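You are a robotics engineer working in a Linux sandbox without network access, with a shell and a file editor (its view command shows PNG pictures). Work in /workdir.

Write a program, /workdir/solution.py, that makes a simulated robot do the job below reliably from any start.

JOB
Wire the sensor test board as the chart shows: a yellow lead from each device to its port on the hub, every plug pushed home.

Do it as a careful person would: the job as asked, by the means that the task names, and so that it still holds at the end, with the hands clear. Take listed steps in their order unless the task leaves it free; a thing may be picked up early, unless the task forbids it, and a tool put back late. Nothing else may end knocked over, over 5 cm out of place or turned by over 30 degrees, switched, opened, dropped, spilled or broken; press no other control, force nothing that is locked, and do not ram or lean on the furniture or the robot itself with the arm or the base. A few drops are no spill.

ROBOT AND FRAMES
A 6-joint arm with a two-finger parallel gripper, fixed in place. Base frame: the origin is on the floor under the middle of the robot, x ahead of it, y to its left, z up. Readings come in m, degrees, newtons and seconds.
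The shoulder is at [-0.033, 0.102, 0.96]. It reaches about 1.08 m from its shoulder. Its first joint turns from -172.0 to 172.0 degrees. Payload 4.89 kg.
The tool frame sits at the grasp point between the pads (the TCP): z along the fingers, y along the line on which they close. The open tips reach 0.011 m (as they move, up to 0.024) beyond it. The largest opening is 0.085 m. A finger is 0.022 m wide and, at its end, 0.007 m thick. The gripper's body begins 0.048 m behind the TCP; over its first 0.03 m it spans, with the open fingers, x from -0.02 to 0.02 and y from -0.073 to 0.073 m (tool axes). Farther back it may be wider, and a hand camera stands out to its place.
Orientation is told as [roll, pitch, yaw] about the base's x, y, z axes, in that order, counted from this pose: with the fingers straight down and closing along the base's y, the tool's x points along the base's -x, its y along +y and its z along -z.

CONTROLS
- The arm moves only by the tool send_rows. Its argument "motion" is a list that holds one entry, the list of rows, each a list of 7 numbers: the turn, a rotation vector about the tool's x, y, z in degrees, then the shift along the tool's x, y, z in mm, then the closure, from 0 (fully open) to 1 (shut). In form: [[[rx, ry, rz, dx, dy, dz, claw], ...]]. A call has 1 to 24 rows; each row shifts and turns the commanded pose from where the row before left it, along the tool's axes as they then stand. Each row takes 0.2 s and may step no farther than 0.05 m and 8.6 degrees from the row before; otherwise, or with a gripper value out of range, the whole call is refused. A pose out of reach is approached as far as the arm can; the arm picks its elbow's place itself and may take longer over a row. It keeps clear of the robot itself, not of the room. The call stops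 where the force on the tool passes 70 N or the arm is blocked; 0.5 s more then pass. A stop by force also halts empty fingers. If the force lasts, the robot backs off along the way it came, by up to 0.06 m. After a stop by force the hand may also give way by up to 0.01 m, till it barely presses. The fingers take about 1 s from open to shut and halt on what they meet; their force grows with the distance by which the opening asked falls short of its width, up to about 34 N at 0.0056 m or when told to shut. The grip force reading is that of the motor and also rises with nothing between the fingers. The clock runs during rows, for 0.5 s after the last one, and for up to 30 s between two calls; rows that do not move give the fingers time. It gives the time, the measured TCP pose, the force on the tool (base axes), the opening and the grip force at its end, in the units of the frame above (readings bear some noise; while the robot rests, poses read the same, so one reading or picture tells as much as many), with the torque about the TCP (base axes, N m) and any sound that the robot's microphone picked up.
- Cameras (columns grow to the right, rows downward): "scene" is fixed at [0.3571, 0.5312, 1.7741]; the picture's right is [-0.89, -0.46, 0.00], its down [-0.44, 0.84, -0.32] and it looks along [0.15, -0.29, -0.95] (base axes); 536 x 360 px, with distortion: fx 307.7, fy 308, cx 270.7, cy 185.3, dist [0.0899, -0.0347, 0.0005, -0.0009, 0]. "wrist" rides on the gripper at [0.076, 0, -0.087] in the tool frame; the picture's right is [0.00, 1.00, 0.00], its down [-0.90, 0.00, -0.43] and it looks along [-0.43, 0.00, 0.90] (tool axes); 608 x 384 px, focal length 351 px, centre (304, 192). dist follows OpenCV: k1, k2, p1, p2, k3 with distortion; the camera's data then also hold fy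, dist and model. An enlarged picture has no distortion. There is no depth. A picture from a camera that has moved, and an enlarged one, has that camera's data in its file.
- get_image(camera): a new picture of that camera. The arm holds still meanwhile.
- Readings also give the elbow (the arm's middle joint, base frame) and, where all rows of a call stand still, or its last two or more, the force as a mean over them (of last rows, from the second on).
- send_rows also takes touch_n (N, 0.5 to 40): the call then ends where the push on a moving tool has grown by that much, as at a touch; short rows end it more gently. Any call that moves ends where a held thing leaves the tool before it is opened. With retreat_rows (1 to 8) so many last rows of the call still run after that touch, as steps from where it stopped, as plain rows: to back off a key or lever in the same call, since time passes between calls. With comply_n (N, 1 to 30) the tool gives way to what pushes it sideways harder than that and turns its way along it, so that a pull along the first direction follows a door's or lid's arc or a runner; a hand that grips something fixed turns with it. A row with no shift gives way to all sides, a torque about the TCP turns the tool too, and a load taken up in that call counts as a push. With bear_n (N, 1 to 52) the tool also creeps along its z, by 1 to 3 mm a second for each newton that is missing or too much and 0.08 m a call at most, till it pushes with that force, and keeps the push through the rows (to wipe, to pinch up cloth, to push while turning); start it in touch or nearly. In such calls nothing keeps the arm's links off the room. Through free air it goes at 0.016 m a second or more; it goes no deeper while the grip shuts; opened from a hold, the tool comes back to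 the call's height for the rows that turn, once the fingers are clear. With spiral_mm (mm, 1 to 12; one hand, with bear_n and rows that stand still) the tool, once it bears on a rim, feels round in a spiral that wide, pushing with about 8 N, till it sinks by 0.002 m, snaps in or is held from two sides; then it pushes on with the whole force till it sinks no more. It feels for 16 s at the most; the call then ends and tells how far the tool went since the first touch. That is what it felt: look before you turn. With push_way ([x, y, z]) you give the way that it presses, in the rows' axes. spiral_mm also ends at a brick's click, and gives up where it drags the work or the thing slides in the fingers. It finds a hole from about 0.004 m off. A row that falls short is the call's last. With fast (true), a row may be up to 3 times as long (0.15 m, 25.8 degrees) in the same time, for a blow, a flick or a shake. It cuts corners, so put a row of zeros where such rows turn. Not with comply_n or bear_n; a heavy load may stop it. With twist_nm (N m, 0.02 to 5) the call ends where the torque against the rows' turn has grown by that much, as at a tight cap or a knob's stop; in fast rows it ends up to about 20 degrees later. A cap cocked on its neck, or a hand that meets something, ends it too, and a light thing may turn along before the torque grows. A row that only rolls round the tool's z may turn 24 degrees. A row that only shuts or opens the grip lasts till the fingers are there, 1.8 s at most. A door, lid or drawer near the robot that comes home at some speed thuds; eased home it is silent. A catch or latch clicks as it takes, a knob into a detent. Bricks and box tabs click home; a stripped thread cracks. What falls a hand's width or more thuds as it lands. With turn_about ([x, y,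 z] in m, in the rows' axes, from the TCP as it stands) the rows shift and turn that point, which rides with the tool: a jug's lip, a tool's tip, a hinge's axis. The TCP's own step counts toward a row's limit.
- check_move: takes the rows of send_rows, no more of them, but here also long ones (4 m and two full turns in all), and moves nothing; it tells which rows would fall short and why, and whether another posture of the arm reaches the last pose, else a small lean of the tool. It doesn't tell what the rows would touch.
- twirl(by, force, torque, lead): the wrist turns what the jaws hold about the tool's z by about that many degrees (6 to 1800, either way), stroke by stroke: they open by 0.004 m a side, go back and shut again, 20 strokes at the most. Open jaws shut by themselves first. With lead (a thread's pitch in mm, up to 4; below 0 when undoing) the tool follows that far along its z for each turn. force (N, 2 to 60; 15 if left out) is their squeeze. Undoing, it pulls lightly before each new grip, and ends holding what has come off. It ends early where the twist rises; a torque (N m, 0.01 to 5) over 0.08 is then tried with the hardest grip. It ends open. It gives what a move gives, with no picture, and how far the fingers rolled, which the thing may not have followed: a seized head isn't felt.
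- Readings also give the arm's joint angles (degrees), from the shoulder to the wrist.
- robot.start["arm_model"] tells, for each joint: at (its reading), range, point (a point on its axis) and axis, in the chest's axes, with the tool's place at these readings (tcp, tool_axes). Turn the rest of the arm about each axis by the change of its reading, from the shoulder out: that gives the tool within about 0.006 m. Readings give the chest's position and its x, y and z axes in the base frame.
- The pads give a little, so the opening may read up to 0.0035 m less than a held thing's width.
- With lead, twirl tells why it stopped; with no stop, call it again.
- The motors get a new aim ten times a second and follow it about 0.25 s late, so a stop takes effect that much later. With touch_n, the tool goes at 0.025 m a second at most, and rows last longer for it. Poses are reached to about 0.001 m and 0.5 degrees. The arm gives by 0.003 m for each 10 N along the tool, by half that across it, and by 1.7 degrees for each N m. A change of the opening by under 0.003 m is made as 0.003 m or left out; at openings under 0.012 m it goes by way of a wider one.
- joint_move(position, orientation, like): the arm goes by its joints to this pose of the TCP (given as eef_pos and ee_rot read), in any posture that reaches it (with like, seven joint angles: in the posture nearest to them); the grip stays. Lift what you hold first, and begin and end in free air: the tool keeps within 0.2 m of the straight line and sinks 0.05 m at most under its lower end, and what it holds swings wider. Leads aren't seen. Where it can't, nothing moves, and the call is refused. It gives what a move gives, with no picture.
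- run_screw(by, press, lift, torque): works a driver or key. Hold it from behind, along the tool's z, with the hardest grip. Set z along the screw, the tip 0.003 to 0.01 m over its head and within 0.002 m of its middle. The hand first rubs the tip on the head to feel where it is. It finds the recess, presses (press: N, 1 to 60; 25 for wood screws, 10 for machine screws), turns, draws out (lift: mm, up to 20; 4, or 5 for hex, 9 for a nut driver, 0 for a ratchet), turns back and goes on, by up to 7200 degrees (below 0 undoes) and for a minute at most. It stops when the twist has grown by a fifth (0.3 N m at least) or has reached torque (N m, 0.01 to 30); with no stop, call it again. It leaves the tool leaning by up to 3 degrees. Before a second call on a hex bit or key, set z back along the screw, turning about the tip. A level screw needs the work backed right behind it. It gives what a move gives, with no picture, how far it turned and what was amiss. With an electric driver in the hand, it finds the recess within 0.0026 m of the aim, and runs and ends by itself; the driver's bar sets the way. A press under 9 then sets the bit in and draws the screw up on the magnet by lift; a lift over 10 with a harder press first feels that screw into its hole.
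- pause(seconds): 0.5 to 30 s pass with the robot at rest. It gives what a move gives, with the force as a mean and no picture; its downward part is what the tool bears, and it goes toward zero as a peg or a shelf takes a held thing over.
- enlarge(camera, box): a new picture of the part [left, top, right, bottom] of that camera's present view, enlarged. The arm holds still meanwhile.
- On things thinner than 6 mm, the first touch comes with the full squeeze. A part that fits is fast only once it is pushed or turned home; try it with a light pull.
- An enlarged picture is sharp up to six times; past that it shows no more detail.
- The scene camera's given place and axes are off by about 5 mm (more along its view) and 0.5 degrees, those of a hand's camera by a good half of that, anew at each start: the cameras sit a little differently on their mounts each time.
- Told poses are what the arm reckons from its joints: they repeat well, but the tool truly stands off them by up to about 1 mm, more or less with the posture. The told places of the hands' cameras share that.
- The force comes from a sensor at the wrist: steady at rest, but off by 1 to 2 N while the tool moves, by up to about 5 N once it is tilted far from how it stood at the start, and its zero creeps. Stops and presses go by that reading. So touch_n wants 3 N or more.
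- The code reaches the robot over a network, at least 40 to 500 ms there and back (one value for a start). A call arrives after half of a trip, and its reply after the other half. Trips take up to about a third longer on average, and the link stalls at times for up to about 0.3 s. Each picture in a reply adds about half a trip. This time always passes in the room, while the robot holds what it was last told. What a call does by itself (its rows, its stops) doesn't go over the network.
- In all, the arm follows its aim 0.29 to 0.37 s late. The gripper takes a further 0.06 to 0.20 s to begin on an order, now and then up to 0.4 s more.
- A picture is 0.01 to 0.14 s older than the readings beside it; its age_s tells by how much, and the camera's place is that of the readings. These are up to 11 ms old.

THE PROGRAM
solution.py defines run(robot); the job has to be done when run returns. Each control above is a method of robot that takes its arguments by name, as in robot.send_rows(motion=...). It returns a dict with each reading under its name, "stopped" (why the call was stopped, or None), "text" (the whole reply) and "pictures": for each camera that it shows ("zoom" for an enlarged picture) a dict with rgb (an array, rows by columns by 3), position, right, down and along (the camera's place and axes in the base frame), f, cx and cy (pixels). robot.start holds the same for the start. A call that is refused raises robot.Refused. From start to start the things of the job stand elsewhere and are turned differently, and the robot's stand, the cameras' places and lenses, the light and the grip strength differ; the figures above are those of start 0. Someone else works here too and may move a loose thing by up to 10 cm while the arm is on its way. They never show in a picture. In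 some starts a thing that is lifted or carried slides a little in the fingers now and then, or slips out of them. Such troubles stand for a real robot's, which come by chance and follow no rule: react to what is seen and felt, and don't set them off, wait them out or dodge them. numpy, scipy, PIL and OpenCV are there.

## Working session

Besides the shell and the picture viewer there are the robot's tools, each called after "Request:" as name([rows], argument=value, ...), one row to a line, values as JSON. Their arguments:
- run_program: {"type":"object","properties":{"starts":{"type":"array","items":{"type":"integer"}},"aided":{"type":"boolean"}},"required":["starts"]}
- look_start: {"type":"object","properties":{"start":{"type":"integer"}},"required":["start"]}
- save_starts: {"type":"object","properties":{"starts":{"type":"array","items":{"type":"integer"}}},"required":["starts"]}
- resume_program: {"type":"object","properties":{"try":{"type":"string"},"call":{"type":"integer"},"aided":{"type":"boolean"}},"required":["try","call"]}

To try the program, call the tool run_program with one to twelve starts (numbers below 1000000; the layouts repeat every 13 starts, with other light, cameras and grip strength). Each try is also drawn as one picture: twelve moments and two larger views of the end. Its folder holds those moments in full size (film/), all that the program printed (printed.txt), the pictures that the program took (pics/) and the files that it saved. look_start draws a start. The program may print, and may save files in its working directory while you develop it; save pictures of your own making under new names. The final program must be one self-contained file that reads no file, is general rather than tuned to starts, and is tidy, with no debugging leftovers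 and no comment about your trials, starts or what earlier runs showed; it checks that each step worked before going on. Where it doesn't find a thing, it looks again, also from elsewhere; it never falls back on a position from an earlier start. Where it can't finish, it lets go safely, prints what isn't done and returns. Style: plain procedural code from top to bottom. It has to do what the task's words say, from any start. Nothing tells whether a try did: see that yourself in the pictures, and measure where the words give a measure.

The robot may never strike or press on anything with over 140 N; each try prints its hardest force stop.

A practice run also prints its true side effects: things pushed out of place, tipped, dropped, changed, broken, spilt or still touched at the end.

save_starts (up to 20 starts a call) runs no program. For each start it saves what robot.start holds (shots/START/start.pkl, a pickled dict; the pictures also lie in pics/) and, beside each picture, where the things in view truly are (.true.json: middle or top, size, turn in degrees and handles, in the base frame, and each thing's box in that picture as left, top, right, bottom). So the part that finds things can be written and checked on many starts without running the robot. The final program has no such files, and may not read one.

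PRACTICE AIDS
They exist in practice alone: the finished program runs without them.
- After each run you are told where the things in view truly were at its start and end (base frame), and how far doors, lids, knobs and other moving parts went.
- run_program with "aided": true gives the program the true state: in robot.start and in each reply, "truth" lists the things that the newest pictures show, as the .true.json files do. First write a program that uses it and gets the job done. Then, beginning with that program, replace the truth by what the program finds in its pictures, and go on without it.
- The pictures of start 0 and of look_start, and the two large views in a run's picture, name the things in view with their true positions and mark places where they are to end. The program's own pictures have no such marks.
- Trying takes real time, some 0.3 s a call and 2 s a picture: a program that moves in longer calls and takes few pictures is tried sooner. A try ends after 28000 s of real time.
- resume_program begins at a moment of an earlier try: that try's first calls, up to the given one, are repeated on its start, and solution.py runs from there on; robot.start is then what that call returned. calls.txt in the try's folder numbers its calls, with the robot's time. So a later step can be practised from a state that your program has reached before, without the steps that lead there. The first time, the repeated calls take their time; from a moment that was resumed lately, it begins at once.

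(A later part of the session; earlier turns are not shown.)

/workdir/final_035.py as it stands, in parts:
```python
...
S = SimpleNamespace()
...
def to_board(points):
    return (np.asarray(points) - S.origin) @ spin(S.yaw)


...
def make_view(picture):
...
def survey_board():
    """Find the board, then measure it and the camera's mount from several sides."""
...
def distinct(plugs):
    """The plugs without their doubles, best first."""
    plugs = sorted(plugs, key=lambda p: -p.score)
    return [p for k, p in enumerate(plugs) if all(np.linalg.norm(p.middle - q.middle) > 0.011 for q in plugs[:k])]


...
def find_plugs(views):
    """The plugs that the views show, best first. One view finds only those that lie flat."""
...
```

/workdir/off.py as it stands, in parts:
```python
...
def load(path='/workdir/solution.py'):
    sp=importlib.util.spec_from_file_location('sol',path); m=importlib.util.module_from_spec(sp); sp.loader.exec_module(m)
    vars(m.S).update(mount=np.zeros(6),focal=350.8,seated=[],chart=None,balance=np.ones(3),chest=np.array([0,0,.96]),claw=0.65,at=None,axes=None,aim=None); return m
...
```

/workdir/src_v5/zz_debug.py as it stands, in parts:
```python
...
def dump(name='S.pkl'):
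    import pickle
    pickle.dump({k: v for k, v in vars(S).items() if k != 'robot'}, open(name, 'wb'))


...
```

```bash
cd /workdir && cat src/d_plug.py src/e_plan.py
```

```text
# ---------------------------------------------------------------- finding plugs

def yellow_of(rgb):
    """How yellow each pixel is, from 0 to 1."""
    red, green, blue = np.moveaxis(cv2.GaussianBlur(rgb, (0, 0), 0.7) * S.balance, -1, 0)
    strength = (np.minimum(red, 1.15 * green) - blue) / (np.maximum(red, green) + 20)
    hue = (green + 3) / (red + 3)
    return (np.clip((strength - 0.12) / 0.2, 0, 1) * np.clip((hue - 0.68) / 0.07, 0, 1)
            * np.clip((1.25 - hue) / 0.1, 0, 1)).astype(np.float32)


def black_of(rgb, yellow):
    """How black each pixel is against the yellow near it, from 0 to 1."""
    light = cv2.GaussianBlur(rgb, (0, 0), 0.5).max(2)
    nearby = cv2.GaussianBlur(light * yellow, (0, 0), 10) / (cv2.GaussianBlur(yellow, (0, 0), 10) + 1e-3)
    return np.clip((0.62 - light / (nearby + 1)) / 0.16, 0, 1).astype(np.float32)


def draw_plug(eye, rays, face, way, soft):
    """What rays from an eye meet of a plug: shares of its yellow, of its black band and of the air beside it."""
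    def edge(distance):
        return 1 / (1 + np.exp(np.clip(-2.5 * distance / soft, -30, 30)))

    def chord(radius):
        half = np.sqrt(np.maximum(radius ** 2 - miss ** 2, 0)) * slant / across
        return depth + half, depth - np.abs(half), depth + np.abs(half)

    def solid(radius, start, stop):
        _, near, far = chord(radius)
        return edge(radius - miss) * edge((far - start) * across) * edge((stop - near) * across)

    off = eye - face
    slant = way @ rays.T
    across = np.sqrt(np.maximum(1 - slant ** 2, 1e-3))
    height = dot(off, way)[..., None]
    reach = (height * slant - off @ rays.T) / across ** 2
    miss = np.sqrt(np.maximum(dot(off, off)[..., None] - height ** 2 - (reach * across) ** 2, 1e-12))
    depth = -height - reach * slant
    entry = chord(RADIUS)[0]
    body = solid(RADIUS, 0, BODY)
    sleeve = solid(np.interp(depth, [BODY, TAIL], [0.0051, 0.0032]), BODY - 0.002, TAIL)
    band = edge(RADIUS - miss) * edge((entry - BAND[0]) * across) * edge((BAND[1] - entry) * across)
    pin = solid(0.0025, -PIN, 0) * (slant < 0)
    beside = solid(RADIUS + 0.005, 0.003, BODY - 0.003) * (1 - solid(RADIUS + 0.002, -0.01, TAIL + 0.01))
    return np.maximum(body - band, sleeve) * (1 - pin), band, beside


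def patch_of(view, middle, step):
    """Rays round a point's image and the yellow and black that they see; None if the picture does not show it."""
    sight = unit(middle - view.at)
    side = unit(np.cross(sight, view.axes[:, 1]))
    grid = plane_grid(middle, side, np.cross(sight, side), (0.027, 0.027), step).reshape(-1, 3)
    grid = grid[np.linalg.norm(grid - middle, axis=1) < 0.027]
    seen = sample(view.yellow, project(view, grid))
    known = np.isfinite(seen)
    if known.mean() < 0.85 or sight @ view.axes[:, 2] < 0:
        return None
    return view.at, unit(grid[known] - view.at), seen[known], sample(view.black, project(view, grid[known]), 0)


def likeness(patches, face, way, soft):
    """How well plugs agree with the patches: about 1 for a true one."""
    scores = []
    for eye, rays, seen, black in patches:
        yellow, band, beside = (part ** 3 for part in draw_plug(eye, rays, face, way, soft))
        shares = [(part @ colour + 0.3) / (part.sum(-1) + 1)
                  for part, colour in ((yellow, seen), (band, seen), (band, 1 - black), (beside, seen))]
        scores.append(2 * shares[0] - 1 - 0.3 * shares[1] - 0.3 * shares[2] - 0.25 * shares[3])
    return np.mean(scores, axis=0)


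def direction(heading, dip):
    return np.stack([np.cos(dip) * np.cos(heading), np.cos(dip) * np.sin(heading), -np.sin(dip) + 0 * heading], -1)


def fit_plug(views, face, way):
    """Refine a plug's pose; with one view only it is taken to lie flat at the given height."""
    patches = [p for p in (patch_of(view, face - 0.017 * way, 0.0007) for view in views) if p]
    if not patches:
        return None
    flat = len(patches) == 1
    side = unit(np.cross(UP, way) + 1e-9)
    moves = np.array([way, side] if flat else [way, side, np.cross(way, side)])

    def pose(x):
        new_way = unit(way + x[len(moves):] @ moves[1:] / 0.015)
        return face + x[:len(moves)] @ moves + 0.017 * (new_way - way), new_way

    def misses(x, soft):
        gaps = [draw_plug(eye, rays, *pose(x), soft)[0] - seen for eye, rays, seen, _ in patches]
        return np.concatenate(gaps + [x * 50])

    x = np.zeros(2 * len(moves) - 1)
    for soft in (0.0015, 0.0006):
        x = least_squares(lambda mm: misses(mm / 1000, soft), x * 1000 + 0.01, max_nfev=15, xtol=1e-3).x / 1000
    face, way = pose(x)
    if abs(way[2]) < 0.09 and abs((face - 0.017 * way)[2] - S.table - RADIUS) < 0.0015:
        way = unit(way * [1, 1, 0])
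        face = np.array([*face[:2], S.table + RADIUS])
    return SimpleNamespace(face=face, way=way, middle=face - 0.017 * way, views=len(patches),
                           score=float(likeness(patches, face, way, 0.0006)))


def thick_spots(view):
    """Rays to the places of a picture where the yellow is thicker than a cord."""
    scale = view.f * max(-view.axes[2, 2], 0.5) / max(view.at[2] - S.table - 0.02, 0.08)
    thick = cv2.GaussianBlur(view.yellow, (0, 0), 0.004 * scale)
    peaks = (thick > 0.6) & (thick == cv2.dilate(thick, np.ones((int(0.012 * scale) | 1,) * 2, np.uint8)))
    labels, count = ndimage.label(peaks)
    pixels = np.reshape(ndimage.center_of_mass(peaks, labels, range(1, count + 1)), (-1, 2))
    return sight_line(view, pixels[:, ::-1] + 0.5)


def distinct(plugs):
    """The plugs without their doubles, best first."""
    plugs = sorted(plugs, key=lambda p: -p.score)
    return [p for k, p in enumerate(plugs) if all(np.linalg.norm(p.middle - q.middle) > 0.011 for q in plugs[:k])]


def best_plug(views, middle, ways, asides):
    """The plug that fits best about a point, out of the given ways and shifts to the side; None if none does."""
    patches = [p for p in (patch_of(view, middle, 0.0016) for view in views) if p]
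    if len(patches) < min(len(views), 2):
        return None
    faces = np.concatenate([middle + ahead * ways + aside * np.cross(UP, ways)
                            for ahead in (0.016, 0.019, 0.022) for aside in asides])
    ways = np.resize(ways, faces.shape)
    scores = likeness(patches, faces, ways, 0.0012)
    plug = fit_plug(views, faces[scores.argmax()], ways[scores.argmax()]) if scores.max() > 0.25 else None
    return plug if plug and plug.score > 0.55 else None


def find_plugs(views):
    """The plugs that the views show, best first. One view finds only those that lie flat."""
    spots = [thick_spots(view) for view in views]
    headings = [np.linspace(0, 2 * np.pi, int(24 * np.cos(dip)) + 1, endpoint=False) for dip in DIPS]
    any_way = np.concatenate([direction(heading, dip) for heading, dip in zip(headings, DIPS)])
    plugs = []
    for (one, rays), (other, other_rays) in combinations(zip(views, spots), 2):
        for a, b in product(rays, other_rays):
            (s, t), *_ = np.linalg.lstsq(np.array([a, -b]).T, other.at - one.at, rcond=None)
            p, q = one.at + s * a, other.at + t * b
            if np.linalg.norm(p - q) < 0.006 and -0.005 < p[2] - S.table < 0.16 and all(
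                    np.linalg.norm(plug.middle - p) > 0.006 for plug in plugs):
                plugs += filter(None, [best_plug(views, (p + q) / 2, any_way, [0])])
    flat = direction(np.radians(np.arange(0, 360, 15)), 0)
    for ray in spots[0]:
        place = views[0].at + ray * (S.table + RADIUS - views[0].at[2]) / ray[2]
        place += np.all(np.abs(to_board(place)[:2]) < (0.14, 0.19)) * PLATE_HEIGHT * ray / ray[2]
        # Plugs that touch make one spot between them, so the places round it are tried too.
        for shift in [0 * UP, *0.008 * flat[::4]]:
            if all(np.linalg.norm(plug.middle - place) > 0.008 or plug.score < 0.88 for plug in plugs):
                plugs += filter(None, [best_plug(views, place + shift, flat, [-0.002, 0.002])])
    return distinct(plugs)


# ---------------------------------------------------------------- looking for plugs

def heading_yaw(way):
    """The hand's yaw that puts the camera on the given side."""
    return np.degrees(np.arctan2(-way[1], -way[0]))


def loose(plugs):
    """Those of the plugs that do not stand in a socket."""
    return [p for p in plugs
            if all(np.linalg.norm(p.middle - socket_at(name) - 0.017 * UP) > 0.013 for name in S.seated)]


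def inspect(place, yaw, span, distance=0.27):
    """The loose plugs round a place, from two views."""
    poses = vantage(place, yaw + (0, 35, -35)[S.attempt % 3], 18, distance, 125, (-0.22 * distance, 0.22 * distance))
    views = []
    for pose in sorted(poses, key=lambda pose: np.linalg.norm(pose[0] - S.at)):
        travel(*pose, headroom=0.14)
        views.append(look(place, span))
    plugs = loose(find_plugs(views))
    log('found', [(*np.round(to_board(p.face) * 100).astype(int).tolist(), round(np.degrees(np.arctan2(p.way[1], p.way[0]))), round(np.degrees(np.arcsin(-p.way[2]))), round(p.score, 2)) for p in plugs])
    return plugs


def scan_side(side):
    """Pictures of the table on one side of the board, and the plugs that lie flat there."""
    travel(*vantage(on_board(0.05, side * 0.26, -SOCKET_HEIGHT), side * 80, 15, 0.42, 125)[0])
    views = [look(on_board(x, side * 0.26, -SOCKET_HEIGHT), 0.44) for x in (-0.05, 0.17)]
    plugs = distinct([p for view in views for p in find_plugs([view]) if side * to_board(p.face)[1] > 0.135])
    log("side", side, [(*np.round(to_board(p.face)[:2] * 100).astype(int).tolist(), round(p.score, 2)) for p in plugs])
    return views, plugs


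def take_stock(side):
    """Note where the leads lie on one side of the board; gives their plugs."""
    S.sides[side], plugs = scan_side(side)
    for view in S.sides[side]:
        view.gap = cv2.distanceTransform(np.uint8(view.yellow < 0.5), cv2.DIST_L2, 3)
    S.resting += plugs
    return plugs


def alike(one, other, within):
    return np.linalg.norm(one.middle - other.middle) < within and one.way @ other.way > 0.9


def rested(plug):
    """Whether the plug still lies as it did before the present lead was moved."""
    return any(alike(plug, p, 0.008) for p in S.resting)


def in_open(plug):
    return np.abs(to_board(plug.middle)[:2]).max() > 0.135


def tethered(plug, views):
    """Whether the pictures show unbroken yellow from the plug to well over the board."""
    grid = plane_grid(on_board(0, 0, RADIUS - SOCKET_HEIGHT), *spin(S.yaw).T[:2], (0.3, 0.42), 0.0012)
    local = to_board(grid)
    at_plug = np.linalg.norm((grid - plug.middle)[..., :2], axis=-1) < 0.004
    inside = np.all(np.abs(local[..., :2]) < (0.14, 0.16), axis=-1)
    yellow = np.max([sample(view.yellow, project(view, grid), 0) for view in views], axis=0) > 0.3
    labels = ndimage.label(ndimage.binary_dilation(yellow))[0]
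    return np.intersect1d(labels[at_plug], labels[inside]).any()


def clutter(points):
    """How close points on the table are to the leads that were last seen there, from 0 to 1."""
    gaps = [sample(view.gap, project(view, points), 1e3) * np.linalg.norm(points - view.at, axis=-1) / view.f
            for views in S.sides.values() for view in views]
    return np.exp(-np.min(gaps, axis=0) / 0.015)


# ---------------------------------------------------------------- planning

def in_hand(slant):
    """Face and way, in the tool frame, of a plug that is gripped at a slant to the fingers."""
    s, c = np.sin(np.radians(slant)), np.cos(np.radians(slant))
    way, inward = np.array([s, 0, c]), np.sign(slant) * np.array([c, 0, -s])
    corners = np.array([[-FINGER_HALF, 0, FINGER_TIP], [FINGER_HALF, 0, FINGER_TIP]])
    return ((corners @ inward).min() + 0.0058) * inward + ((corners @ way).max() + 0.0035) * way, way


def upright():
    """Face and way, in the tool frame, of a plug that is gripped from behind."""
    return np.array([0, 0, FINGER_TIP + 0.0095]), np.array([0.0, 0.0, 1.0])


def poses_for(face, way, hold, rolls):
    """Tool poses, rolled about a plug's axis, that have the plug in the given hold."""
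    level = unit(np.cross(way, UP)) if abs(way[2]) < 0.9999 else np.array([0.0, 1.0, 0.0])
    rolls = np.radians(np.asarray(rolls))[:, None]
    closing = np.cos(rolls) * level + np.sin(rolls) * np.cross(way, level)
    outside = np.stack([np.broadcast_to(way, closing.shape), closing, np.cross(way, closing)], -1)
    axes = outside @ np.array([hold[1], [0, 1, 0], np.cross(hold[1], [0, 1, 0])])
    return face - axes @ hold[0], axes


def grips(plug, slant, others):
    """Tool poses that grip a plug at a slant, with their costs."""
    rolls = np.array([0, 5, -5, 10, -10, 15, -15, 25, -25, 45, -45, 70, -70, 90])
    at, axes = poses_for(plug.face, plug.way, in_hand(slant), np.concatenate([rolls, rolls + 180]))
    points, radii, _ = body_points(at, axes, JAWS)
    lift = np.clip(0.0006 - (room_at(points[:, :12]) - radii[:12]).min(-1), 0, 0.003)
    at = at + lift[:, None] * UP
    cost = strain(at, axes, JAWS, others, 0.001) + 0.5 * strain(at + 0.06 * UP, axes, JAWS)
    return at, axes, cost + 2 * axes[:, 2, 1] ** 2 + 250 * lift


def cord_side(hold, axes):
    """The level direction in which the cord leaves the hand while its plug points down."""
    return unit(axes[..., 0] * [1, 1, 0]) * (1 if hold[1][0] < -0.4 else -1)


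def insertions(hold, name, toward):
    """Tool poses that have a held plug home in a socket, with their costs. The cord should leave toward a place."""
    at, axes = poses_for(socket_at(name) + SEAT * UP, -UP, hold, range(0, 360, 10))
    cost = strain(at, axes, 0.022, slack=0.001) + 0.5 * strain(at + 0.1 * UP, axes, 0.022)
    away = cord_side(hold, axes)
    eyes = at + axes @ (LENS + 0.02 * LENS_AXES[:, 2])
    cost += sum(0.5 * np.exp(-np.linalg.norm(eyes - socket_at(n) - 0.06 * UP, axis=1) / 0.03) for n in S.seated)
    cost += 0.6 * (np.arccos(np.clip(away @ unit((toward - socket_at(name)) * [1, 1, 0]), -1, 1)) / (np.pi / 2)) ** 2
    return at, axes, cost


def plan_grip(plug, others, name=None, toward=None):
    """The cheapest grip of a plug, for a socket or else just to move it: its cost and the tool pose."""
    best = (np.inf, None)
    for slant in (25, 30, 35, 40, 45, -35, -45) if name else (45, 60, 75, 90, 105, -60, -75, -90):
        at, axes, cost = grips(plug, slant, others)
        if name and np.isfinite(cost.min()):
            cost += insertions(in_hand(slant), name, toward)[2].min() + abs(slant) / 25 + 0.5 * (slant < 0)
        elif not name:
            cost += axes[:, 2, 2] + 1
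        if cost.min() < best[0]:
            best = (cost.min(), (at[cost.argmin()], axes[cost.argmin()]))
    return best


def lying(face, way):
    """A plug as it would lie flat there."""
    on_plate = np.all(np.abs(to_board(face)[:2]) < (0.15, 0.2))
    face = np.array([*face[:2], S.table + RADIUS + on_plate * PLATE_HEIGHT])
    return SimpleNamespace(face=face, way=way, middle=face - 0.017 * way, views=0)


def crowding(plug):
    """How much is in the way of a plug that is to lie there."""
    line = plug.face + np.linspace(0.02, -0.07, 7)[:, None] * plug.way
    return clutter(line).mean() + np.exp(-(room_at(line + 0.03 * UP).min() - 0.01) / 0.008)


def awkwardness(plug):
    """How hard a plug that is left there will be to grip at a slant, though it may settle a little differently."""
    settled = [lying(plug.face - back * plug.way, spin(turn) @ plug.way)
               for back, turn in ((0, 0), (0.02, 0), (0, 0.35), (0, -0.35))]
    return np.mean([min(5, *(grips(p, slant, [])[2].min() + slant / 25 for slant in (35, 45))) for p in settled])


def landing(port, side):
    """Where to set down a lead's free plug while its other plug goes into the port."""
    def cost(plug):
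        x, y, _ = to_board(plug.face)
        return (2 * crowding(plug) + awkwardness(plug) + 40 * x ** 2 + 5 * (side * y < 0)
                + sum(2 * np.exp(-np.linalg.norm(plug.face - tried) / 0.05) for tried in S.landings))

    places = [lying(socket_at(port) + 0.25 * way, way) for way in direction(np.radians(np.arange(0, 360, 8)), 0)]
    spot = min((p for p in places if abs(to_board(p.face)[0] - 0.005) < 0.095), key=cost).face
    log("landing", np.round(to_board(spot), 3))
    S.landings.append(spot)
    return spot


def slide_in(plug, others):
    """For a plug with others close by: a grip from above, and a start from which the fingers push those aside."""
    at, axes, cost = grips(plug, 90, [])
    for ahead in (0.045, 0.06, -0.05, -0.07):
        start = ahead * unit(plug.way * [1, 1, 0])
        total = cost + strain(at + start, axes, JAWS, others, 0.001) + strain(at + start / 2, axes, JAWS, slack=0.001)
        if np.isfinite(total.min()):
            return (at[total.argmin()], axes[total.argmin()]), start
    return None, None
```

```bash
cd /workdir && cat src/b_plan.py src/zz_debug.py build.py; sed -n 1,110p src/c_see.py
```

```text
# ---------------------------------------------------------------- keeping clear

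def dot(a, b):
    return np.sum(a * b, axis=-1)


def arm_at(at, axes):
    """For tool poses: balls along the wrist and forearm, the wrist's roll, and whether the arm gets there."""
    base = S.chest + [0.06, 0, 0]
    z = axes[..., 2]
    wrist = at - 0.242 * z - base
    radius = np.maximum(np.hypot(wrist[..., 0], wrist[..., 1]), 0.135)
    swing = np.arctan2(wrist[..., 1], wrist[..., 0]) - np.arcsin(0.134 / radius)
    ahead = np.stack([np.cos(swing), np.sin(swing), 0 * swing], -1)
    left = np.cross(UP, ahead)
    link = unit(np.cross(z, left))
    knuckle = wrist - 0.1 * link
    reach = np.hypot(dot(knuckle, ahead), knuckle[..., 2])
    bend = np.arccos(np.clip((reach ** 2 - 0.425 ** 2 - 0.392 ** 2) / (2 * 0.425 * 0.392), -1, 1))
    lean = np.arctan2(dot(knuckle, ahead), knuckle[..., 2])
    lean = lean - np.arctan2(0.392 * np.sin(bend), 0.425 + 0.392 * np.cos(bend))
    elbow = 0.425 * (np.sin(lean)[..., None] * ahead + np.cos(lean)[..., None] * UP)
    end = knuckle - 0.127 * left
    roll = np.degrees(np.arctan2(dot(np.cross(axes[..., 0], link), z), -dot(link, axes[..., 0])))
    fits = (reach < 0.806) & (reach > 0.22) & (radius > 0.24) & (np.abs(dot(z, left)) < 0.95) & (np.abs(roll) < 168)
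    balls = [wrist - 0.015 * z, (wrist + knuckle) / 2, knuckle - 0.015 * link, (knuckle + end) / 2, end - 0.015 * left]
    balls += [end + (elbow - end) * t for t in (0.15, 0.3, 0.45, 0.6)]
    return np.stack(balls, -2) + base, roll, fits


def hand_balls(width):
    """The hand as balls (x, y, z, radius) in the tool frame; the finger tips come first."""
    half = width / 2
    balls = [(x, side * (half + y), FINGER_TIP - 0.002, 0.002)
             for x in (-0.009, 0, 0.009) for y in (0.002, 0.005) for side in (-1, 1)]
    balls += [(x, side * (half + y), z, r) for side in (-1, 1) for x in (-0.006, 0.006)
              for y, z, r in ((0.005, 0.011, 0.006), (0.007, 0.0, 0.008), (0.008, -0.012, 0.009))]
    balls += [(0, side * y, z, r) for side in (-1, 1)
              for y, z, r in ((half + 0.012, -0.025, 0.016), (0.038, -0.042, 0.02),
                              (0.052, -0.06, 0.021), (0.02, -0.06, 0.024))]
    balls += [(0, 0, z, 0.045) for z in (-0.1, -0.135, -0.17, -0.205)]
    balls += [(-0.046, y, z, 0.016) for y in (-0.01, 0.01) for z in (-0.085, -0.11)]
    return np.array(balls + [(0.079, 0, -0.094, 0.024), (0.052, 0, -0.105, 0.012)])


def box_distance(points, centre, half):
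    over = np.abs(points - centre) - half
    return np.linalg.norm(np.maximum(over, 0), axis=-1) + np.minimum(over.max(-1), 0)


def rod_distance(points, one, other):
    along = np.clip(dot(points - one, other - one) / dot(other - one, other - one), 0, 1)
    return np.linalg.norm(points - one - along[..., None] * (other - one), axis=-1)


def room_at(points, plugs=()):
    """Distance of points from the table, the board, the chart and the plugs."""
    if S.origin is None:
        return points[..., 2] - S.table - 0.1
    local = to_board(points)
    low = -SOCKET_HEIGHT
    gaps = [local[..., 2] - low, box_distance(local, (0, 0, low), (0.14, 0.19, PLATE_HEIGHT)),
            box_distance(local, (0, 0, low), (0.046, 0.097, -low)),
            box_distance(local, (0.135, 0, low), (0.003, 0.172, 0.052))]
    gaps += [box_distance(local, (x, y - 0.009, low), (0.016, 0.025, -low)) for x, y in DEVICES.values()]
    gaps += [rod_distance(points, socket_at(name), socket_at(name) + (TAIL + 0.005) * UP) - RADIUS for name in S.seated]
    gaps += [rod_distance(points, p.face - RADIUS * p.way, p.face - (BODY - 0.003) * p.way) - RADIUS for p in plugs]
    if S.chart:
        corner, yaw = S.chart
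        up, right = chart_axes(yaw)
        frame = np.array([up, right, np.cross(up, right)]).T
        half = np.array([CHART_SIZE[1], CHART_SIZE[0], 0.2]) / 2
        gaps.append(box_distance((points - corner) @ frame, half, half) - 0.015)
    return np.min(gaps, axis=0)


def body_points(at, axes, width):
    """Middles and radii of all balls of the hand and the arm, and whether the arm gets there."""
    hand = hand_balls(width)
    arm, _, fits = arm_at(at, axes)
    points = np.concatenate([at[..., None, :] + hand[:, :3] @ np.swapaxes(axes, -1, -2), arm], -2)
    return points, np.concatenate([hand[:, 3], np.full(arm.shape[-2], 0.058)]), fits


def strain(at, axes, width, plugs=(), slack=0.0):
    """How tight tool poses are: small in the open, infinite where something would be hit or out of reach."""
    points, radii, fits = body_points(at, axes, width)
    gaps = room_at(points, plugs) - radii
    cost = np.exp(-np.maximum(gaps[..., 24:].min(-1), 0) / 0.012)
    return np.where(fits & (gaps[..., :12].min(-1) > -slack) & (gaps[..., 12:].min(-1) > 0), cost, np.inf)


def angles_of(axes, at):
    """Yaw, pitch and roll of a pose, the yaw counted the way that the wrist can go."""
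    roll, pitch, yaw = Rotation.from_matrix(axes * [-1, 1, -1]).as_euler("xyz", degrees=True)
    wrist = at - 0.242 * axes[:, 2] - S.chest
    middle = np.degrees(np.arctan2(wrist[1], wrist[0])) - 12 - arm_at(at, axes)[1]
    return np.array([middle + (yaw - middle + 180) % 360 - 180, pitch, roll])


def route(goal, headroom):
    """Poses from here to a goal: up, across with all parts at headroom over the table, and down."""
    (at, axes), (goal_at, goal_axes) = S.aim, goal
    first, last = angles_of(axes, at), angles_of(goal_axes, goal_at)
    count = int(max(np.abs(last - first).max() / 7.0, np.linalg.norm(goal_at - at) / 0.04)) + 2
    share = np.linspace(0, 1, count)[:, None]
    turns = np.array([attitude(*angles) for angles in first + share * (last - first)])
    places = at + share * (goal_at - at)
    width = 0.085 * (1 - S.claw)
    for _ in range(12):
        points, radii, _ = body_points(places, turns, width)
        lack = np.maximum(S.table + headroom - (points[..., 2] - radii).min(-1), 0)
        tight = (room_at(points) - radii).min(-1) < 0.012
        lack = np.maximum(lack, 0.03 * ndimage.maximum_filter1d(tight, 3))
        far = np.linalg.norm(points[:, -7] - S.chest - [0.06, 0, 0], axis=1) > 0.8
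        if lack.max() < 1e-4 and not far.any():
            break
        places = places + lack[:, None] * UP - 0.015 * far[:, None] * unit((points[:, -7] - S.chest) * [1, 1, 0])
    return [(at + min(places[0, 2] - at[2], 0.06) * UP, axes), *zip(places, turns), goal]


def travel(at, axes, headroom=0.15):
    """Go to a pose through free air."""
    for _ in range(3):
        arrived = glide(route((at, axes), headroom), step=0.03 if S.held else 0.045)
        if S.held and not holding():
            raise Trouble("the plug slipped out of the fingers")
        if arrived:
            return
        if "out of reach" in S.halt:
            glide([(S.at + 0.04 * unit((S.chest - S.at) * [1, 1, 0]), S.axes)])
        elif "left the tool" not in S.halt:
            break
    raise Trouble("the arm was stopped on its way")


def vantage(target, yaw, pitch, distance, row=130, shifts=(0.0,)):
    """Free poses to look from, as near to the asked ones as the arm and the room allow."""
    changes = sorted(product((0, 20, -20, 40, -40, 65, -65, 90, -90, 135, -135), (0, 12, -12, 25), (1, 0.85, 1.2)),
                     key=lambda c: abs(c[0]) + 2.5 * abs(c[1]) + 150 * abs(c[2] - 1))
    for turn, tilt, scale in changes:
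        at, axes = viewpoint(target, yaw + turn, pitch + tilt, distance * scale, row)
        places = at + np.array(shifts)[:, None] * axes[:, 1]
        if strain(places, np.array([axes] * len(places)), 0.085 * (1 - S.claw)).max() < 0.1:
            return [(place, axes) for place in places]
    raise Trouble("there is no free place to look from")




def log(*a):
    with open("log.txt", "a") as f:
        print(f"[{S.reply['time_s'] if hasattr(S, 'reply') else 0:.0f}]", *a, file=f)


def dump(name='S.pkl'):
    import pickle
    pickle.dump({k: v for k, v in vars(S).items() if k != 'robot'}, open(name, 'wb'))


def snap(tag):
    from PIL import Image
    if not hasattr(S, 'scene'):
        S.scene = {k: v for k, v in S.robot.get_image(camera='scene')['pictures']['scene'].items() if k != 'rgb'}
    p = S.scene
    d = S.origin - p['position']; z = d @ p['along']
    u = p['cx'] + p['f'] * (d @ p['right']) / z; v = p['cy'] + p['f'] * (d @ p['down']) / z; w = p['f'] * 0.4 / z
    r = S.robot.enlarge(camera='scene', box=[max(0, int(u - w)), max(0, int(v - w * .67)), min(536, int(u + w)), min(360, int(v + w * .67))])
    Image.fromarray(r['pictures']['zoom']['rgb']).save(f"s{S.reply['time_s']:04.0f}_{tag}.png")


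def keep(tag, data):
    import pickle
    pickle.dump(data, open(f"k{S.reply['time_s']:04.0f}_{tag}.pkl", 'wb'))


def resume(robot, path, **more):
    import pickle
    vars(S).update(pickle.load(open('/workdir/runs/' + path, 'rb')))
    S.robot = robot
    vars(S).update(more)
    note(robot.start)
    S.aim = (S.at, S.axes)


def log_truth():
    truth = S.robot.get_image(camera="scene").get("truth") or []
    log("TRUTH", sorted((round(t["centre"][2], 4), t.get("tilt")) for t in truth if "plug" in str(t.get("name"))))
import sys,glob,re
main=sys.argv[1]
parts=sorted(glob.glob('/workdir/src/[a-y]_*.py'))
s=''.join(open(p).read() for p in parts)+open('/workdir/src/'+main).read()
if 'final' in sys.argv:
    s=''.join(l for l in s.splitlines(True) if not re.match(r'\s*(log|log_truth|keep|dump|snap)\(',l)).rstrip()+'\n'
else:
    s+=open('/workdir/src/zz_debug.py').read()
open('/workdir/solution.py','w').write(s)
# ---------------------------------------------------------------- pictures

def mounted(view, mount):
    """Place and axes of the camera of a picture, with the mount's error taken out."""
    return view.told_at + view.told_axes @ mount[:3], view.told_axes @ Rotation.from_rotvec(mount[3:]).as_matrix()


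def make_view(picture):
    axes = np.array([picture["right"], picture["down"], picture["along"]], float).T
    view = SimpleNamespace(rgb=np.asarray(picture["rgb"], np.float32), f=float(picture["f"]),
                           centre=np.array([picture["cx"], picture["cy"]], float),
                           told_at=np.array(picture["position"], float),
                           told_axes=Rotation.from_matrix(axes).as_matrix())
    view.at, view.axes = mounted(view, S.mount)
    view.tool_axes = view.told_axes @ LENS_AXES.T
    view.tool_at = view.told_at - view.tool_axes @ LENS
    view.yellow = yellow_of(view.rgb)
    view.black = black_of(view.rgb, view.yellow)
    return view


def look(target=None, span=None):
    """A picture from the hand; with a target, enlarged to show about span metres around it."""
    box = [0, 0, *PICTURE]
    if target is not None:
        at, axes = lens_pose(S.at, S.axes)
        q = (target - at) @ axes
        size = np.array(PICTURE) * np.clip(S.focal * span / q[2] / PICTURE[0], 1 / 6, 1)
        corner = np.clip(S.focal * q[:2] / q[2] + (PICTURE - size) / 2, 0, PICTURE - size)
        box = [int(round(v)) for v in (*corner, *(corner + size))]
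    view = make_view(S.robot.enlarge(camera="wrist", box=box)["pictures"]["zoom"])
    S.aim = (view.tool_at, view.tool_axes)
    return view


def lens_pose(at, axes):
    own = axes @ LENS_AXES
    return at + axes @ LENS + own @ S.mount[:3], own


def viewpoint(target, yaw, pitch, distance, row=130):
    """The tool pose from which the target shows in the middle column at the given row."""
    axes = attitude(yaw, pitch)
    sight = lens_pose(np.zeros(3), axes)[1] @ unit([0, row - PICTURE[1] / 2, S.focal])
    return target - distance * sight - axes @ LENS, axes


def project(view, points):
    q = (points - view.at) @ view.axes
    return view.centre + view.f * q[..., :2] / np.maximum(q[..., 2:], 1e-3)


def sight_line(view, pixels):
    q = (np.asarray(pixels, float) - view.centre) / view.f
    return unit(np.concatenate([q, np.ones_like(q[..., :1])], -1) @ view.axes.T)


def sample(image, pixels, outside=np.nan):
    """Values of a picture at pixel positions of any shape."""
    flat = np.asarray(pixels, np.float32).reshape(-1, 2) - 0.5
    grid = np.resize(flat, (-(-len(flat) // 1024), 1024, 2))
    values = cv2.remap(image, grid, None, cv2.INTER_LINEAR, borderMode=cv2.BORDER_CONSTANT,
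                       borderValue=(outside,) * 4)
    return values.reshape(-1, *image.shape[2:])[:len(flat)].reshape(*np.shape(pixels)[:-1], *image.shape[2:])


def plane_grid(centre, along, across, half, step):
    """Points of a plane: rows go along, columns go across."""
    a, b = (np.arange(-round(h / step), round(h / step) + 1) * step for h in half)
    return centre + a[:, None, None] * along + b[None, :, None] * across


def flatten(view, image, grid):
    values = sample(image, project(view, grid))
    missing = np.isnan(values)
    return np.where(missing, 0 if missing.all() else np.nanmean(values), values).astype(np.float32)


def best_match(image, pattern):
    """Likeness and place (row, column) of the pattern's middle in the image."""
    rows, cols = np.indices(image.shape)
    never_flat = (image + 4.0 * ((rows + cols) % 2)).astype(np.float32)
    scores = cv2.matchTemplate(never_flat, pattern.astype(np.float32), cv2.TM_CCOEFF_NORMED)
    row, col = np.unravel_index(scores.argmax(), scores.shape)
    return float(scores[row, col]), (row + pattern.shape[0] // 2, col + pattern.shape[1] // 2)


# ---------------------------------------------------------------- the board and the chart

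def ring_pattern(distance, soft):
    return np.clip((0.0083 - distance) / soft + 0.5, 0, 1) * np.clip((distance - 0.0032) / soft + 0.5, 0, 1)


def hub_pattern(step):
    """The hub's top: a light ring and a digit for each port."""
    grid = plane_grid(np.zeros(3), np.eye(3)[0], np.eye(3)[1], (0.039, 0.087), step)
    pattern = np.zeros(grid.shape[:2])
    for port in PORTS.values():
        pattern += ring_pattern(np.linalg.norm(grid[..., :2] - port, axis=-1), step)
        pattern += 0.6 * np.all(np.abs(grid[..., :2] - port - [-0.008, 0.017]) < [0.009, 0.005], axis=-1)
    return pattern


def match_hub(view, near, half, step, heights, yaws):
    """The best place, height and turn of the hub in a picture, with its likeness."""
    grey = cv2.GaussianBlur(view.rgb.mean(2), (0, 0), 0.7)
    pattern = cv2.GaussianBlur(hub_pattern(step), (0, 0), 0.6)
    best = (0.0, near, 0.0)
    for height in heights:
        centre = view.at + (near - view.at) * (height - view.at[2]) / (near[2] - view.at[2])
```

```bash
cd /workdir && ls runs | tail -50 | tr '\n' ' '; echo; cat probe_lift.py; cat runs/041_start7003/printed.txt | head -60; ls runs/041_start7003; nproc
```

```text
034_start406 034_start407 034_start408 035_start501 035_start502 035_start503 035_start504 035_start505 035_start506 035_start507 035_start508 035_start509 035_start510 035_start511 035_start512 036_start504 037_start504 038_start504 039_start504 040_start504 041_start513 041_start7001 041_start7002 041_start7003 041_start7004 041_start7005 041_start7006 041_start7007 041_start7008 041_start7009 041_start7010 041_start7011 042_start1 042_start10 042_start20 042_start22 042_start5 042_start6 042_start7 042_start9 043_start1 043_start5 043_start6 043_start7 043_start9 044_start1 044_start5 044_start6 044_start7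 044_start9 


def run(robot):
    from PIL import Image
    S.robot, S.chest, S.focal = robot, np.array(robot.start["chest position"]), robot.start["pictures"]["wrist"]["f"]
    S.table, S.origin, S.chart, S.pairs = S.chest[2] - 0.22, None, None, {}
    S.mount, S.balance = np.zeros(6), np.ones(3)
    S.claw, S.held, S.heard, S.popped = 0.0, None, "", False
    S.seated, S.sides, S.resting, S.stray, S.fallen = [], {}, [], None, False
    S.setbacks, S.attempt, S.landings, S.shunned = 0, 0, [], []
    note(robot.start)
    S.aim = (S.at, S.axes)
    survey_board()
    S.pairs = read_chart()
    set_grip(JAWS)
    for side in (-1, 1):
        pl = sorted(take_stock(side), key=lambda p: p.face[0])
        ts = np.arange(0.04, 0.135, 0.005)
        hit = [min(rod_distance(p.face - ts[:, None] * p.way, q.face, q.face - 0.17 * q.way).min() for q in pl if q is not p) < 0.008 for p in pl]
        ks = [k for k in range(1, len(pl) - 2, 2) if hit[k] and hit[k + 1]]
        if ks:
            break
    k = ks[0] - 1 + WHICH
    port = 5 if side > 0 else 8
    before = S.sides[side][0].rgb
    spot = landing(port, side)
    plug, others = confirm([pl[k]])
    pick_up(plug, others, port, spot, beside_board(side))
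    lay_out(port, port, spot)
    plug_in(port, spot)
    withdraw()
    views, plugs = scan_side(side)
    print("moved", sum(not rested(p) for p in plugs), "of", len(plugs), "had", len(pl))
    Image.fromarray(np.hstack([cv2.resize(v, (456, 288)) for v in (before, views[0].rgb, views[1].rgb)]).astype(np.uint8)).save("after.png")
    raise SystemExit("probe only")
NEST A: the plug slipped out of the fingers
NEST A: the lead is caught
NEST A: the plug did not get to its socket
The plug in socket NEST B has come out
NEST A: the plug cannot be brought to its socket as it is held
The plug in socket 5 has come out
NEST A: the plug fell out of its socket
NEST A: the plug cannot be gripped where it lies
NEST A: the lead's free plug was not found
NEST A: the lead is caught
The plug in socket GATE has come out
GATE: the lead is caught
GATE: the plug was missed
GATE: the lead's free plug was not found
calls.txt
film
film.png
pics
printed.txt
solution.py
2
```

```bash
cd /workdir && ls runs/041_start7003/pics | head -20; ls runs/041_start7003/pics | wc -l; cat runs/041_start7003/pics/$(ls runs/041_start7003/pics | grep json | sed -n 20p); head -30 runs/041_start7003/calls.txt | cut -c1-200; cat where.py; cat probe_cross.py; ls runs/034_start401 | head -30; du -sh runs; df -h . | tail -1
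```

```text
000_scene.json
000_scene.png
000_wrist.json
000_wrist.png
002_zoom.json
002_zoom.png
003_zoom.json
003_zoom.png
006_zoom.json
006_zoom.png
008_zoom.json
008_zoom.png
011_zoom.json
011_zoom.png
013_zoom.json
013_zoom.png
016_zoom.json
016_zoom.png
018_zoom.json
018_zoom.png
714
{"position": [0.4928, 0.5891, 0.8874], "right": [-0.9267, -0.3757, -0.0061], "down": [-0.3239, 0.8069, -0.494], "along": [0.1905, -0.4557, -0.8695], "f": 962.1, "cx": 294.4, "cy": -5.5, "age_s": 0.031}1 2.9 s send_rows
2 3.1 s enlarge
3 4.8 s enlarge
4 8.3 s send_rows
5 8.5 s enlarge
6 12.5 s send_rows
7 12.7 s enlarge
8 15.3 s send_rows
9 15.6 s enlarge
10 19.4 s send_rows
11 19.6 s enlarge
12 23.5 s send_rows
13 23.7 s enlarge
14 26.3 s send_rows
15 26.6 s enlarge
16 30.6 s send_rows
17 30.8 s enlarge
18 31.4 s enlarge
19 33.9 s send_rows
20 37.7 s send_rows
21 37.9 s enlarge
22 38.3 s enlarge
23 43.5 s send_rows
24 47.1 s send_rows
25 47.3 s enlarge
26 47.7 s enlarge
27 54.0 s send_rows
28 54.2 s enlarge
29 56.4 s send_rows
30 56.6 s enlarge
import sys,glob,json,numpy as np
s=int(sys.argv[1]); hub=np.array([float(sys.argv[2]),float(sys.argv[3]),0.7782])
import off; m=off.load('/workdir/final_035.py')
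fs=sorted(glob.glob(f'runs/041_start{s}/pics/*_zoom.json'),key=lambda f:int(f.split('/')[-1].split('_')[0]))
last=None;out=[]
for f in fs:
    d=json.load(open(f)); p=np.array(d['position']); a=np.array(d['along'])
    ax=np.array([d['right'],d['down'],d['along']]).T
    ray=ax@np.array([(304-d['cx'])/d['f'],(192-d['cy'])/d['f'],1]); q=p+ray*(0.788-p[2])/ray[2]-hub
    n=min(m.SOCKETS,key=lambda n:np.linalg.norm(q[:2]-m.SOCKETS[n])); dist=np.linalg.norm(q[:2]-m.SOCKETS[n])
    if dist<0.006 and d['f']>480 and p[2]<0.99: out.append(f"{f.split('/')[-1].split('_')[0]}:{n}")
print(' '.join(out))


def run(robot):
    import pickle
    S.robot, S.chest, S.focal = robot, np.array(robot.start["chest position"]), robot.start["pictures"]["wrist"]["f"]
    S.table, S.origin, S.chart, S.pairs = S.chest[2] - 0.22, None, None, {}
    S.mount, S.balance = np.zeros(6), np.ones(3)
    S.claw, S.held, S.heard, S.popped = 0.0, None, "", False
    S.seated, S.sides, S.resting, S.stray, S.fallen = [], {}, [], None, False
    S.setbacks, S.attempt = 0, 0
    note(robot.start)
    S.aim = (S.at, S.axes)
    survey_board()
    S.pairs = read_chart()
    set_grip(JAWS)
    out = {}
    for side in (-1, 1):
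        views, plugs = scan_side(side)
        out[side] = dict(views=views, plugs=plugs)
        for tag, yaw, pitch in (("a", 80, 15), ("b", 80, 30)):
            try:
                travel(*vantage(on_board(0.07, side * 0.38, -SOCKET_HEIGHT), side * yaw, pitch, 0.42, 135)[0])
            except Trouble as t:
                print(side, tag, t)
                continue
            out[side][tag] = [look(on_board(x, side * 0.38, -SOCKET_HEIGHT), 0.44) for x in (-0.04, 0.18)]
    pickle.dump((out, {k: v for k, v in vars(S).items() if k != "robot"}), open("cross.pkl", "wb"))
S0038.pkl
S0165.pkl
S0288.pkl
S0409.pkl
S0555.pkl
S0714.pkl
S0901.pkl
Send.pkl
calls.txt
film
film.png
k0081_hold.pkl
k0083_hole.pkl
k0144_hold.pkl
k0147_hole.pkl
k0207_hold.pkl
k0210_hole.pkl
k0267_hold.pkl
k0270_hole.pkl
k0328_hold.pkl
k0330_hole.pkl
k0388_hold.pkl
k0390_hole.pkl
k0455_hold.pkl
k0457_hole.pkl
k0475_hold.pkl
k0478_hole.pkl
k0534_hold.pkl
k0536_hole.pkl
k0599_hold.pkl
26G	runs
/dev/vda        252G   28G   54G  34% /
```

```bash
cd /workdir && sed -n 110,251p src/c_see.py; cat mont.py
```

```text
        centre = view.at + (near - view.at) * (height - view.at[2]) / (near[2] - view.at[2])
        for yaw in yaws:
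            grid = plane_grid(centre, spin(yaw)[:, 0], spin(yaw)[:, 1], half, step)
            score, place = best_match(flatten(view, grey, grid), pattern)
            if score > best[0]:
                best = (score, grid[place], yaw)
    return best


def find_rings(view):
    """Pixels of the hub's ports in a picture."""
    grey = view.rgb.mean(2)
    step = 0.0002
    patch = plane_grid(np.zeros(3), np.eye(3)[0], np.eye(3)[1], (0.011, 0.011), step)
    pattern = ring_pattern(np.linalg.norm(patch, axis=-1), 0.0008)
    found = {}
    for port in PORTS:
        grid = plane_grid(socket_at(port), np.eye(3)[0], np.eye(3)[1], (0.021, 0.021), step)
        score, place = best_match(flatten(view, grey, grid), pattern)
        if score > 0.7:
            found[port] = project(view, grid[place])
    return found


def fit_board(sightings):
    """Fit the board's pose and the camera's mount to the ports as seen from several sides."""
    def misses(x):
        out = [x[4:7] / 0.003, x[7:10] / 0.006, x[10:] / 0.0004]
        for k, (view, found) in enumerate(sightings):
            at, axes = mounted(view, x[4:10])
            points = np.array([(*PORTS[p], 0) for p in found]) @ spin(x[3]).T + x[:3]
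            q = (points - at - x[10 + 3 * k:13 + 3 * k]) @ axes
            seen = (np.array(list(found.values())) - view.centre) / view.f
            out.append((q[:, :2] - seen * q[:, 2:]).ravel() / 0.00015)
        return np.concatenate(out)

    first = np.concatenate([S.origin, [S.yaw], S.mount, np.zeros(3 * len(sightings))])
    x = least_squares(misses, first, loss="soft_l1", f_scale=2.0, x_scale=0.001).x
    S.origin, S.yaw, S.mount = x[:3], x[3], x[4:10]
    S.table = S.origin[2] - SOCKET_HEIGHT


def spot_board(near):
    """Look down on a place; if the hub shows there, take its pose from that picture."""
    travel(*vantage(near, np.degrees(np.arctan2(near[1], near[0])) / 2, 5, 0.6)[0])
    view = look()
    score, place, yaw = match_hub(view, near, (0.36, 0.5), 0.004, near[2] + np.arange(-0.06, 0.07, 0.03),
                                  np.radians(np.arange(-180, 180, 5)))
    if score < 0.55:
        return None
    close = look(place, 0.36)
    score, S.origin, S.yaw = match_hub(close, place, (0.075, 0.125), 0.0015,
                                       place[2] + np.arange(-0.09, 0.1, 0.015),
                                       yaw + np.radians(np.arange(-6, 7, 2)))
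    found = find_rings(close)
    return (close, found) if len(found) >= 6 else None


def survey_board():
    """Find the board, then measure it and the camera's mount from several sides."""
    scene = S.robot.start["pictures"]["scene"]
    level = S.chest[2] - 0.18
    at, along = np.array(scene["position"]), np.array(scene["along"])
    aimed = at + along * (level - at[2]) / along[2]
    places = [aimed] + [[0.6 * np.cos(a), 0.6 * np.sin(a), level] for a in np.radians([20, -20, 55, -55])]
    for place in places:
        sighting = spot_board(np.array(place))
        if sighting:
            break
    else:
        raise Trouble("the board was not found")
    sightings = [sighting]
    fit_board(sightings)
    for yaw, pitch in ((0, 22), (80, 5), (70, -25), (0, -20), (-70, -25), (-80, 5)):
        travel(*vantage(S.origin, np.degrees(S.yaw) + yaw, pitch, 0.33)[0])
        view = look(S.origin, 0.3)
        found = find_rings(view)
        if len(found) >= 5:
            sightings.append((view, found))
            fit_board(sightings)
    if len(sightings) < 4:
        raise Trouble("the hub could not be measured")
    rings = [socket_at(port) + 0.006 * spin(angle)[0] for port in PORTS for angle in range(6)]
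    white = np.nanmedian([sample(view.rgb, project(view, np.array(rings))) for view, _ in sightings], axis=(0, 1))
    S.balance = white.mean() / white


def chart_axes(yaw):
    """The chart's upward and rightward directions."""
    return spin(yaw) @ [np.sin(CHART_LEAN), 0, np.cos(CHART_LEAN)], spin(yaw) @ [0, -1, 0]


def match_drawing(view, near, half, step, yaws):
    """The best place and turn of the chart's hub drawing in a picture, with its likeness."""
    grey = cv2.GaussianBlur(view.rgb.mean(2), (0, 0), 0.7)
    grid = plane_grid(np.zeros(3), np.eye(3)[0], np.eye(3)[1], np.array(DRAWING_SIZE[::-1]) / 2 + 0.015, step)
    pattern = 1.0 * np.any(np.abs(grid[..., :2]) > np.array(DRAWING_SIZE[::-1]) / 2, axis=-1)
    for port in PORTS:
        pattern += 0.55 * (np.linalg.norm(grid[..., :2] - disc_at(port), axis=-1) < 0.0138)
    best = (0.0, near, 0.0)
    for depth in np.arange(-4, 5) * step * 8:
        for yaw in yaws:
            grid = plane_grid(near + depth * unit(near - view.at), *chart_axes(yaw), half, step)
            score, place = best_match(flatten(view, grey, grid), pattern)
            if score > best[0]:
                best = (score, grid[place], yaw)
    return best


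def disc_at(port):
    return np.array(PORTS[port]) * [0.0187 / 0.022, -0.03 / 0.044]


def read_chart():
    """Find the chart and read each device's port from the colours in its hub drawing."""
    height = S.table + 0.003 + DRAWING_AT[1] * np.cos(CHART_LEAN)
    for side, pitch in ((0.03, -25), (0.2, -30), (-0.15, -30), (0.03, -15)):
        near = on_board(0.31, side, height - S.origin[2])
        travel(*vantage(near, np.degrees(S.yaw), pitch, 0.5, 150)[0])
        score, place, yaw = match_drawing(look(), near, (0.2, 0.32), 0.003, S.yaw + np.radians(np.arange(-30, 31, 6)))
        if score < 0.6:
            continue
        view = look(place, 0.25)
        score, place, yaw = match_drawing(view, place, (0.07, 0.095), 0.001, yaw + np.radians(np.arange(-8, 9, 2)))
        up, right = chart_axes(yaw)

        def colour(spots):
            return np.nanmedian(sample(view.rgb, project(view, place + np.array(spots) @ [up, right])), axis=0)

        paper = colour([(a, b) for a in (-0.048, 0.048) for b in np.linspace(-0.06, 0.06, 9)])
        beside_digit = [(a, b) for a in (-0.003, 0, 0.003) for b in (-0.0102, -0.009, 0.009, 0.0102)]
        seen = np.array([colour(disc_at(port) + beside_digit) / paper for port in PORTS])
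        cost = np.linalg.norm(seen[:, None] - np.array(list(COLOURS.values())), axis=2)
        ports, names = linear_sum_assignment(np.nan_to_num(cost, nan=9.0))
        log("chart", round(score, 2), np.round(place, 3), round(np.degrees(yaw)), np.round(cost[ports, names], 2))
        if score > 0.7 and cost[ports, names].max() < 0.4:
            place = view.at + (place - view.at) * (height - view.at[2]) / (place[2] - view.at[2])
            S.chart = (place - DRAWING_AT[0] * right - DRAWING_AT[1] * up, yaw)
            return {list(COLOURS)[n]: list(PORTS)[p] for p, n in zip(ports, names) if list(COLOURS)[n]}
    raise Trouble("the chart could not be read")


import sys
from PIL import Image, ImageDraw
def mont(files,out,cols=2,scale=1.0):
    ims=[Image.open(f).convert('RGB') for f in files]
    w=int(max(i.width for i in ims)*scale);h=int(max(i.height for i in ims)*scale)
    W=Image.new('RGB',(w*cols,h*((len(ims)+cols-1)//cols)))
    for k,i in enumerate(ims):
        i=i.resize((int(i.width*scale),int(i.height*scale)),Image.LANCZOS)
        ImageDraw.Draw(i).text((2,2),files[k].split('/')[-1],fill=(255,0,255))
        W.paste(i,(w*(k%cols),h*(k//cols)))
    W.save(out)
if __name__=='__main__': mont(sys.argv[4:],sys.argv[1],int(sys.argv[2]),float(sys.argv[3]))
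```

```bash
cd /workdir && cat off.py; cat > scans.py <<'EOF'
import sys,glob,json,pickle,numpy as np
from PIL import Image
import off
def pic(f):
    d=json.load(open(f)); d['rgb']=np.array(Image.open(f[:-5]+'.png').convert('RGB')); return d
def num(f): return int(f.split('/')[-1].split('_')[0])
def build(folder):
    m=off.load('/workdir/final_035.py'); S=m.S
    fs=sorted(glob.glob(folder+'/pics/*_zoom.json'),key=num)
    it=iter(fs); used=[]
    def look(*a):
        f=next(it); used.append(f); return m.make_view(pic(f))
    m.look=look; m.travel=lambda *a,**k:None; m.vantage=lambda *a,**k:[(0,0)]
    class R: start={'pictures':{'scene':json.load(open(folder+'/pics/000_scene.json'))}}
    S.robot=R; S.chest=np.array([0,0,0.96]); S.table=0.74; S.origin=None; S.chart=None; S.mount=np.zeros(6); S.balance=np.ones(3); S.seated=[]
    m.survey_board()
    rest=[f for f in fs if num(f)>num(used[-1])]
    out=[]
    for a,b in zip(rest,rest[1:]):
        if num(b)==num(a)+1:
            da,db=json.load(open(a)),json.load(open(b))
            loc=m.to_board(np.array(da['position']))
            if abs(loc[1])>0.12 and loc[2]>0.25 and np.allclose(da['position'],db['position'],atol=1e-3):
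                side=np.sign(loc[1])
                views=[m.make_view(pic(a)),m.make_view(pic(b))]
                plugs=m.distinct([p for v in views for p in m.find_plugs([v]) if side*m.to_board(p.face)[1]>0.135])
                out.append(dict(files=(a,b),side=side,plugs=plugs))
    return dict(origin=S.origin,yaw=S.yaw,mount=S.mount,balance=S.balance,table=S.table,scans=out)
if __name__=='__main__':
    for folder in sys.argv[1:]:
        try:
            d=build(folder); pickle.dump(d,open('scans/'+folder.split('/')[-1]+'.pkl','wb'))
            print(folder,np.round(d['origin'],3),[(num(s['files'][0]),int(s['side']),len(s['plugs'])) for s in d['scans']],flush=True)
        except Exception as e: print(folder,'ERR',repr(e),flush=True)
EOF
mkdir -p scans; time python3 scans.py runs/041_start7003
```

```text
import json,pickle,numpy as np,importlib.util,cv2
from PIL import Image
def load(path='/workdir/solution.py'):
    sp=importlib.util.spec_from_file_location('sol',path); m=importlib.util.module_from_spec(sp); sp.loader.exec_module(m)
    vars(m.S).update(mount=np.zeros(6),focal=350.8,seated=[],chart=None,balance=np.ones(3),chest=np.array([0,0,.96]),claw=0.65,at=None,axes=None,aim=None); return m
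def pic(f):
    d=json.load(open(f[:-4]+'.json')); d['rgb']=np.array(Image.open(f).convert('RGB')); return d
def overlay(m,v,plugs,yellow=False):
    im=v.rgb.astype(np.uint8).copy()
    if yellow: im=np.repeat((m.yellow_of(v.rgb)*255).astype(np.uint8)[...,None],3,2)
    uv=np.indices(im.shape[:2])[::-1].reshape(2,-1).T+0.5; rays=m.sight_line(v,uv)
    for p in plugs:
        c=m.project(v,p.middle); near=np.linalg.norm(uv-c,axis=1)<v.f*0.035/np.linalg.norm(p.middle-v.at)
        if not near.any(): continue
        P=np.zeros(len(uv)); P[near]=m.draw_plug(v.at,rays[near],p.face,p.way,0.0002)[0]
        cs,_=cv2.findContours((P.reshape(im.shape[:2])>0.5).astype(np.uint8),cv2.RETR_LIST,cv2.CHAIN_APPROX_NONE)
        cv2.drawContours(im,cs,-1,(255,0,0),1); cv2.putText(im,'%.2f'%p.score,(int(c[0])+8,int(c[1])-8),0,0.4,(255,0,255),1)
    return im
runs/041_start7003 [0.554 0.259 0.778] [(26, -1, 6), (31, 1, 8), (69, 1, 7), (109, -1, 6), (142, -1, 5), (178, 1, 6), (210, 1, 5), (265, -1, 4), (309, -1, 3), (343, -1, 2), (386, -1, 1), (417, 1, 4), (449, 1, 4), (505, 1, 4), (571, 1, 4), (653, 1, 5), (697, -1, 0), (758, -1, 0), (810, -1, 0), (966, 1, 5), (1074, -1, 0), (1128, -1, 0), (1209, -1, 1), (1242, 1, 4), (1289, 1, 3), (1332, 1, 2), (1396, 1, 1)]
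real	0m36.453s
user	0m34.456s
sys	0m1.504s
```

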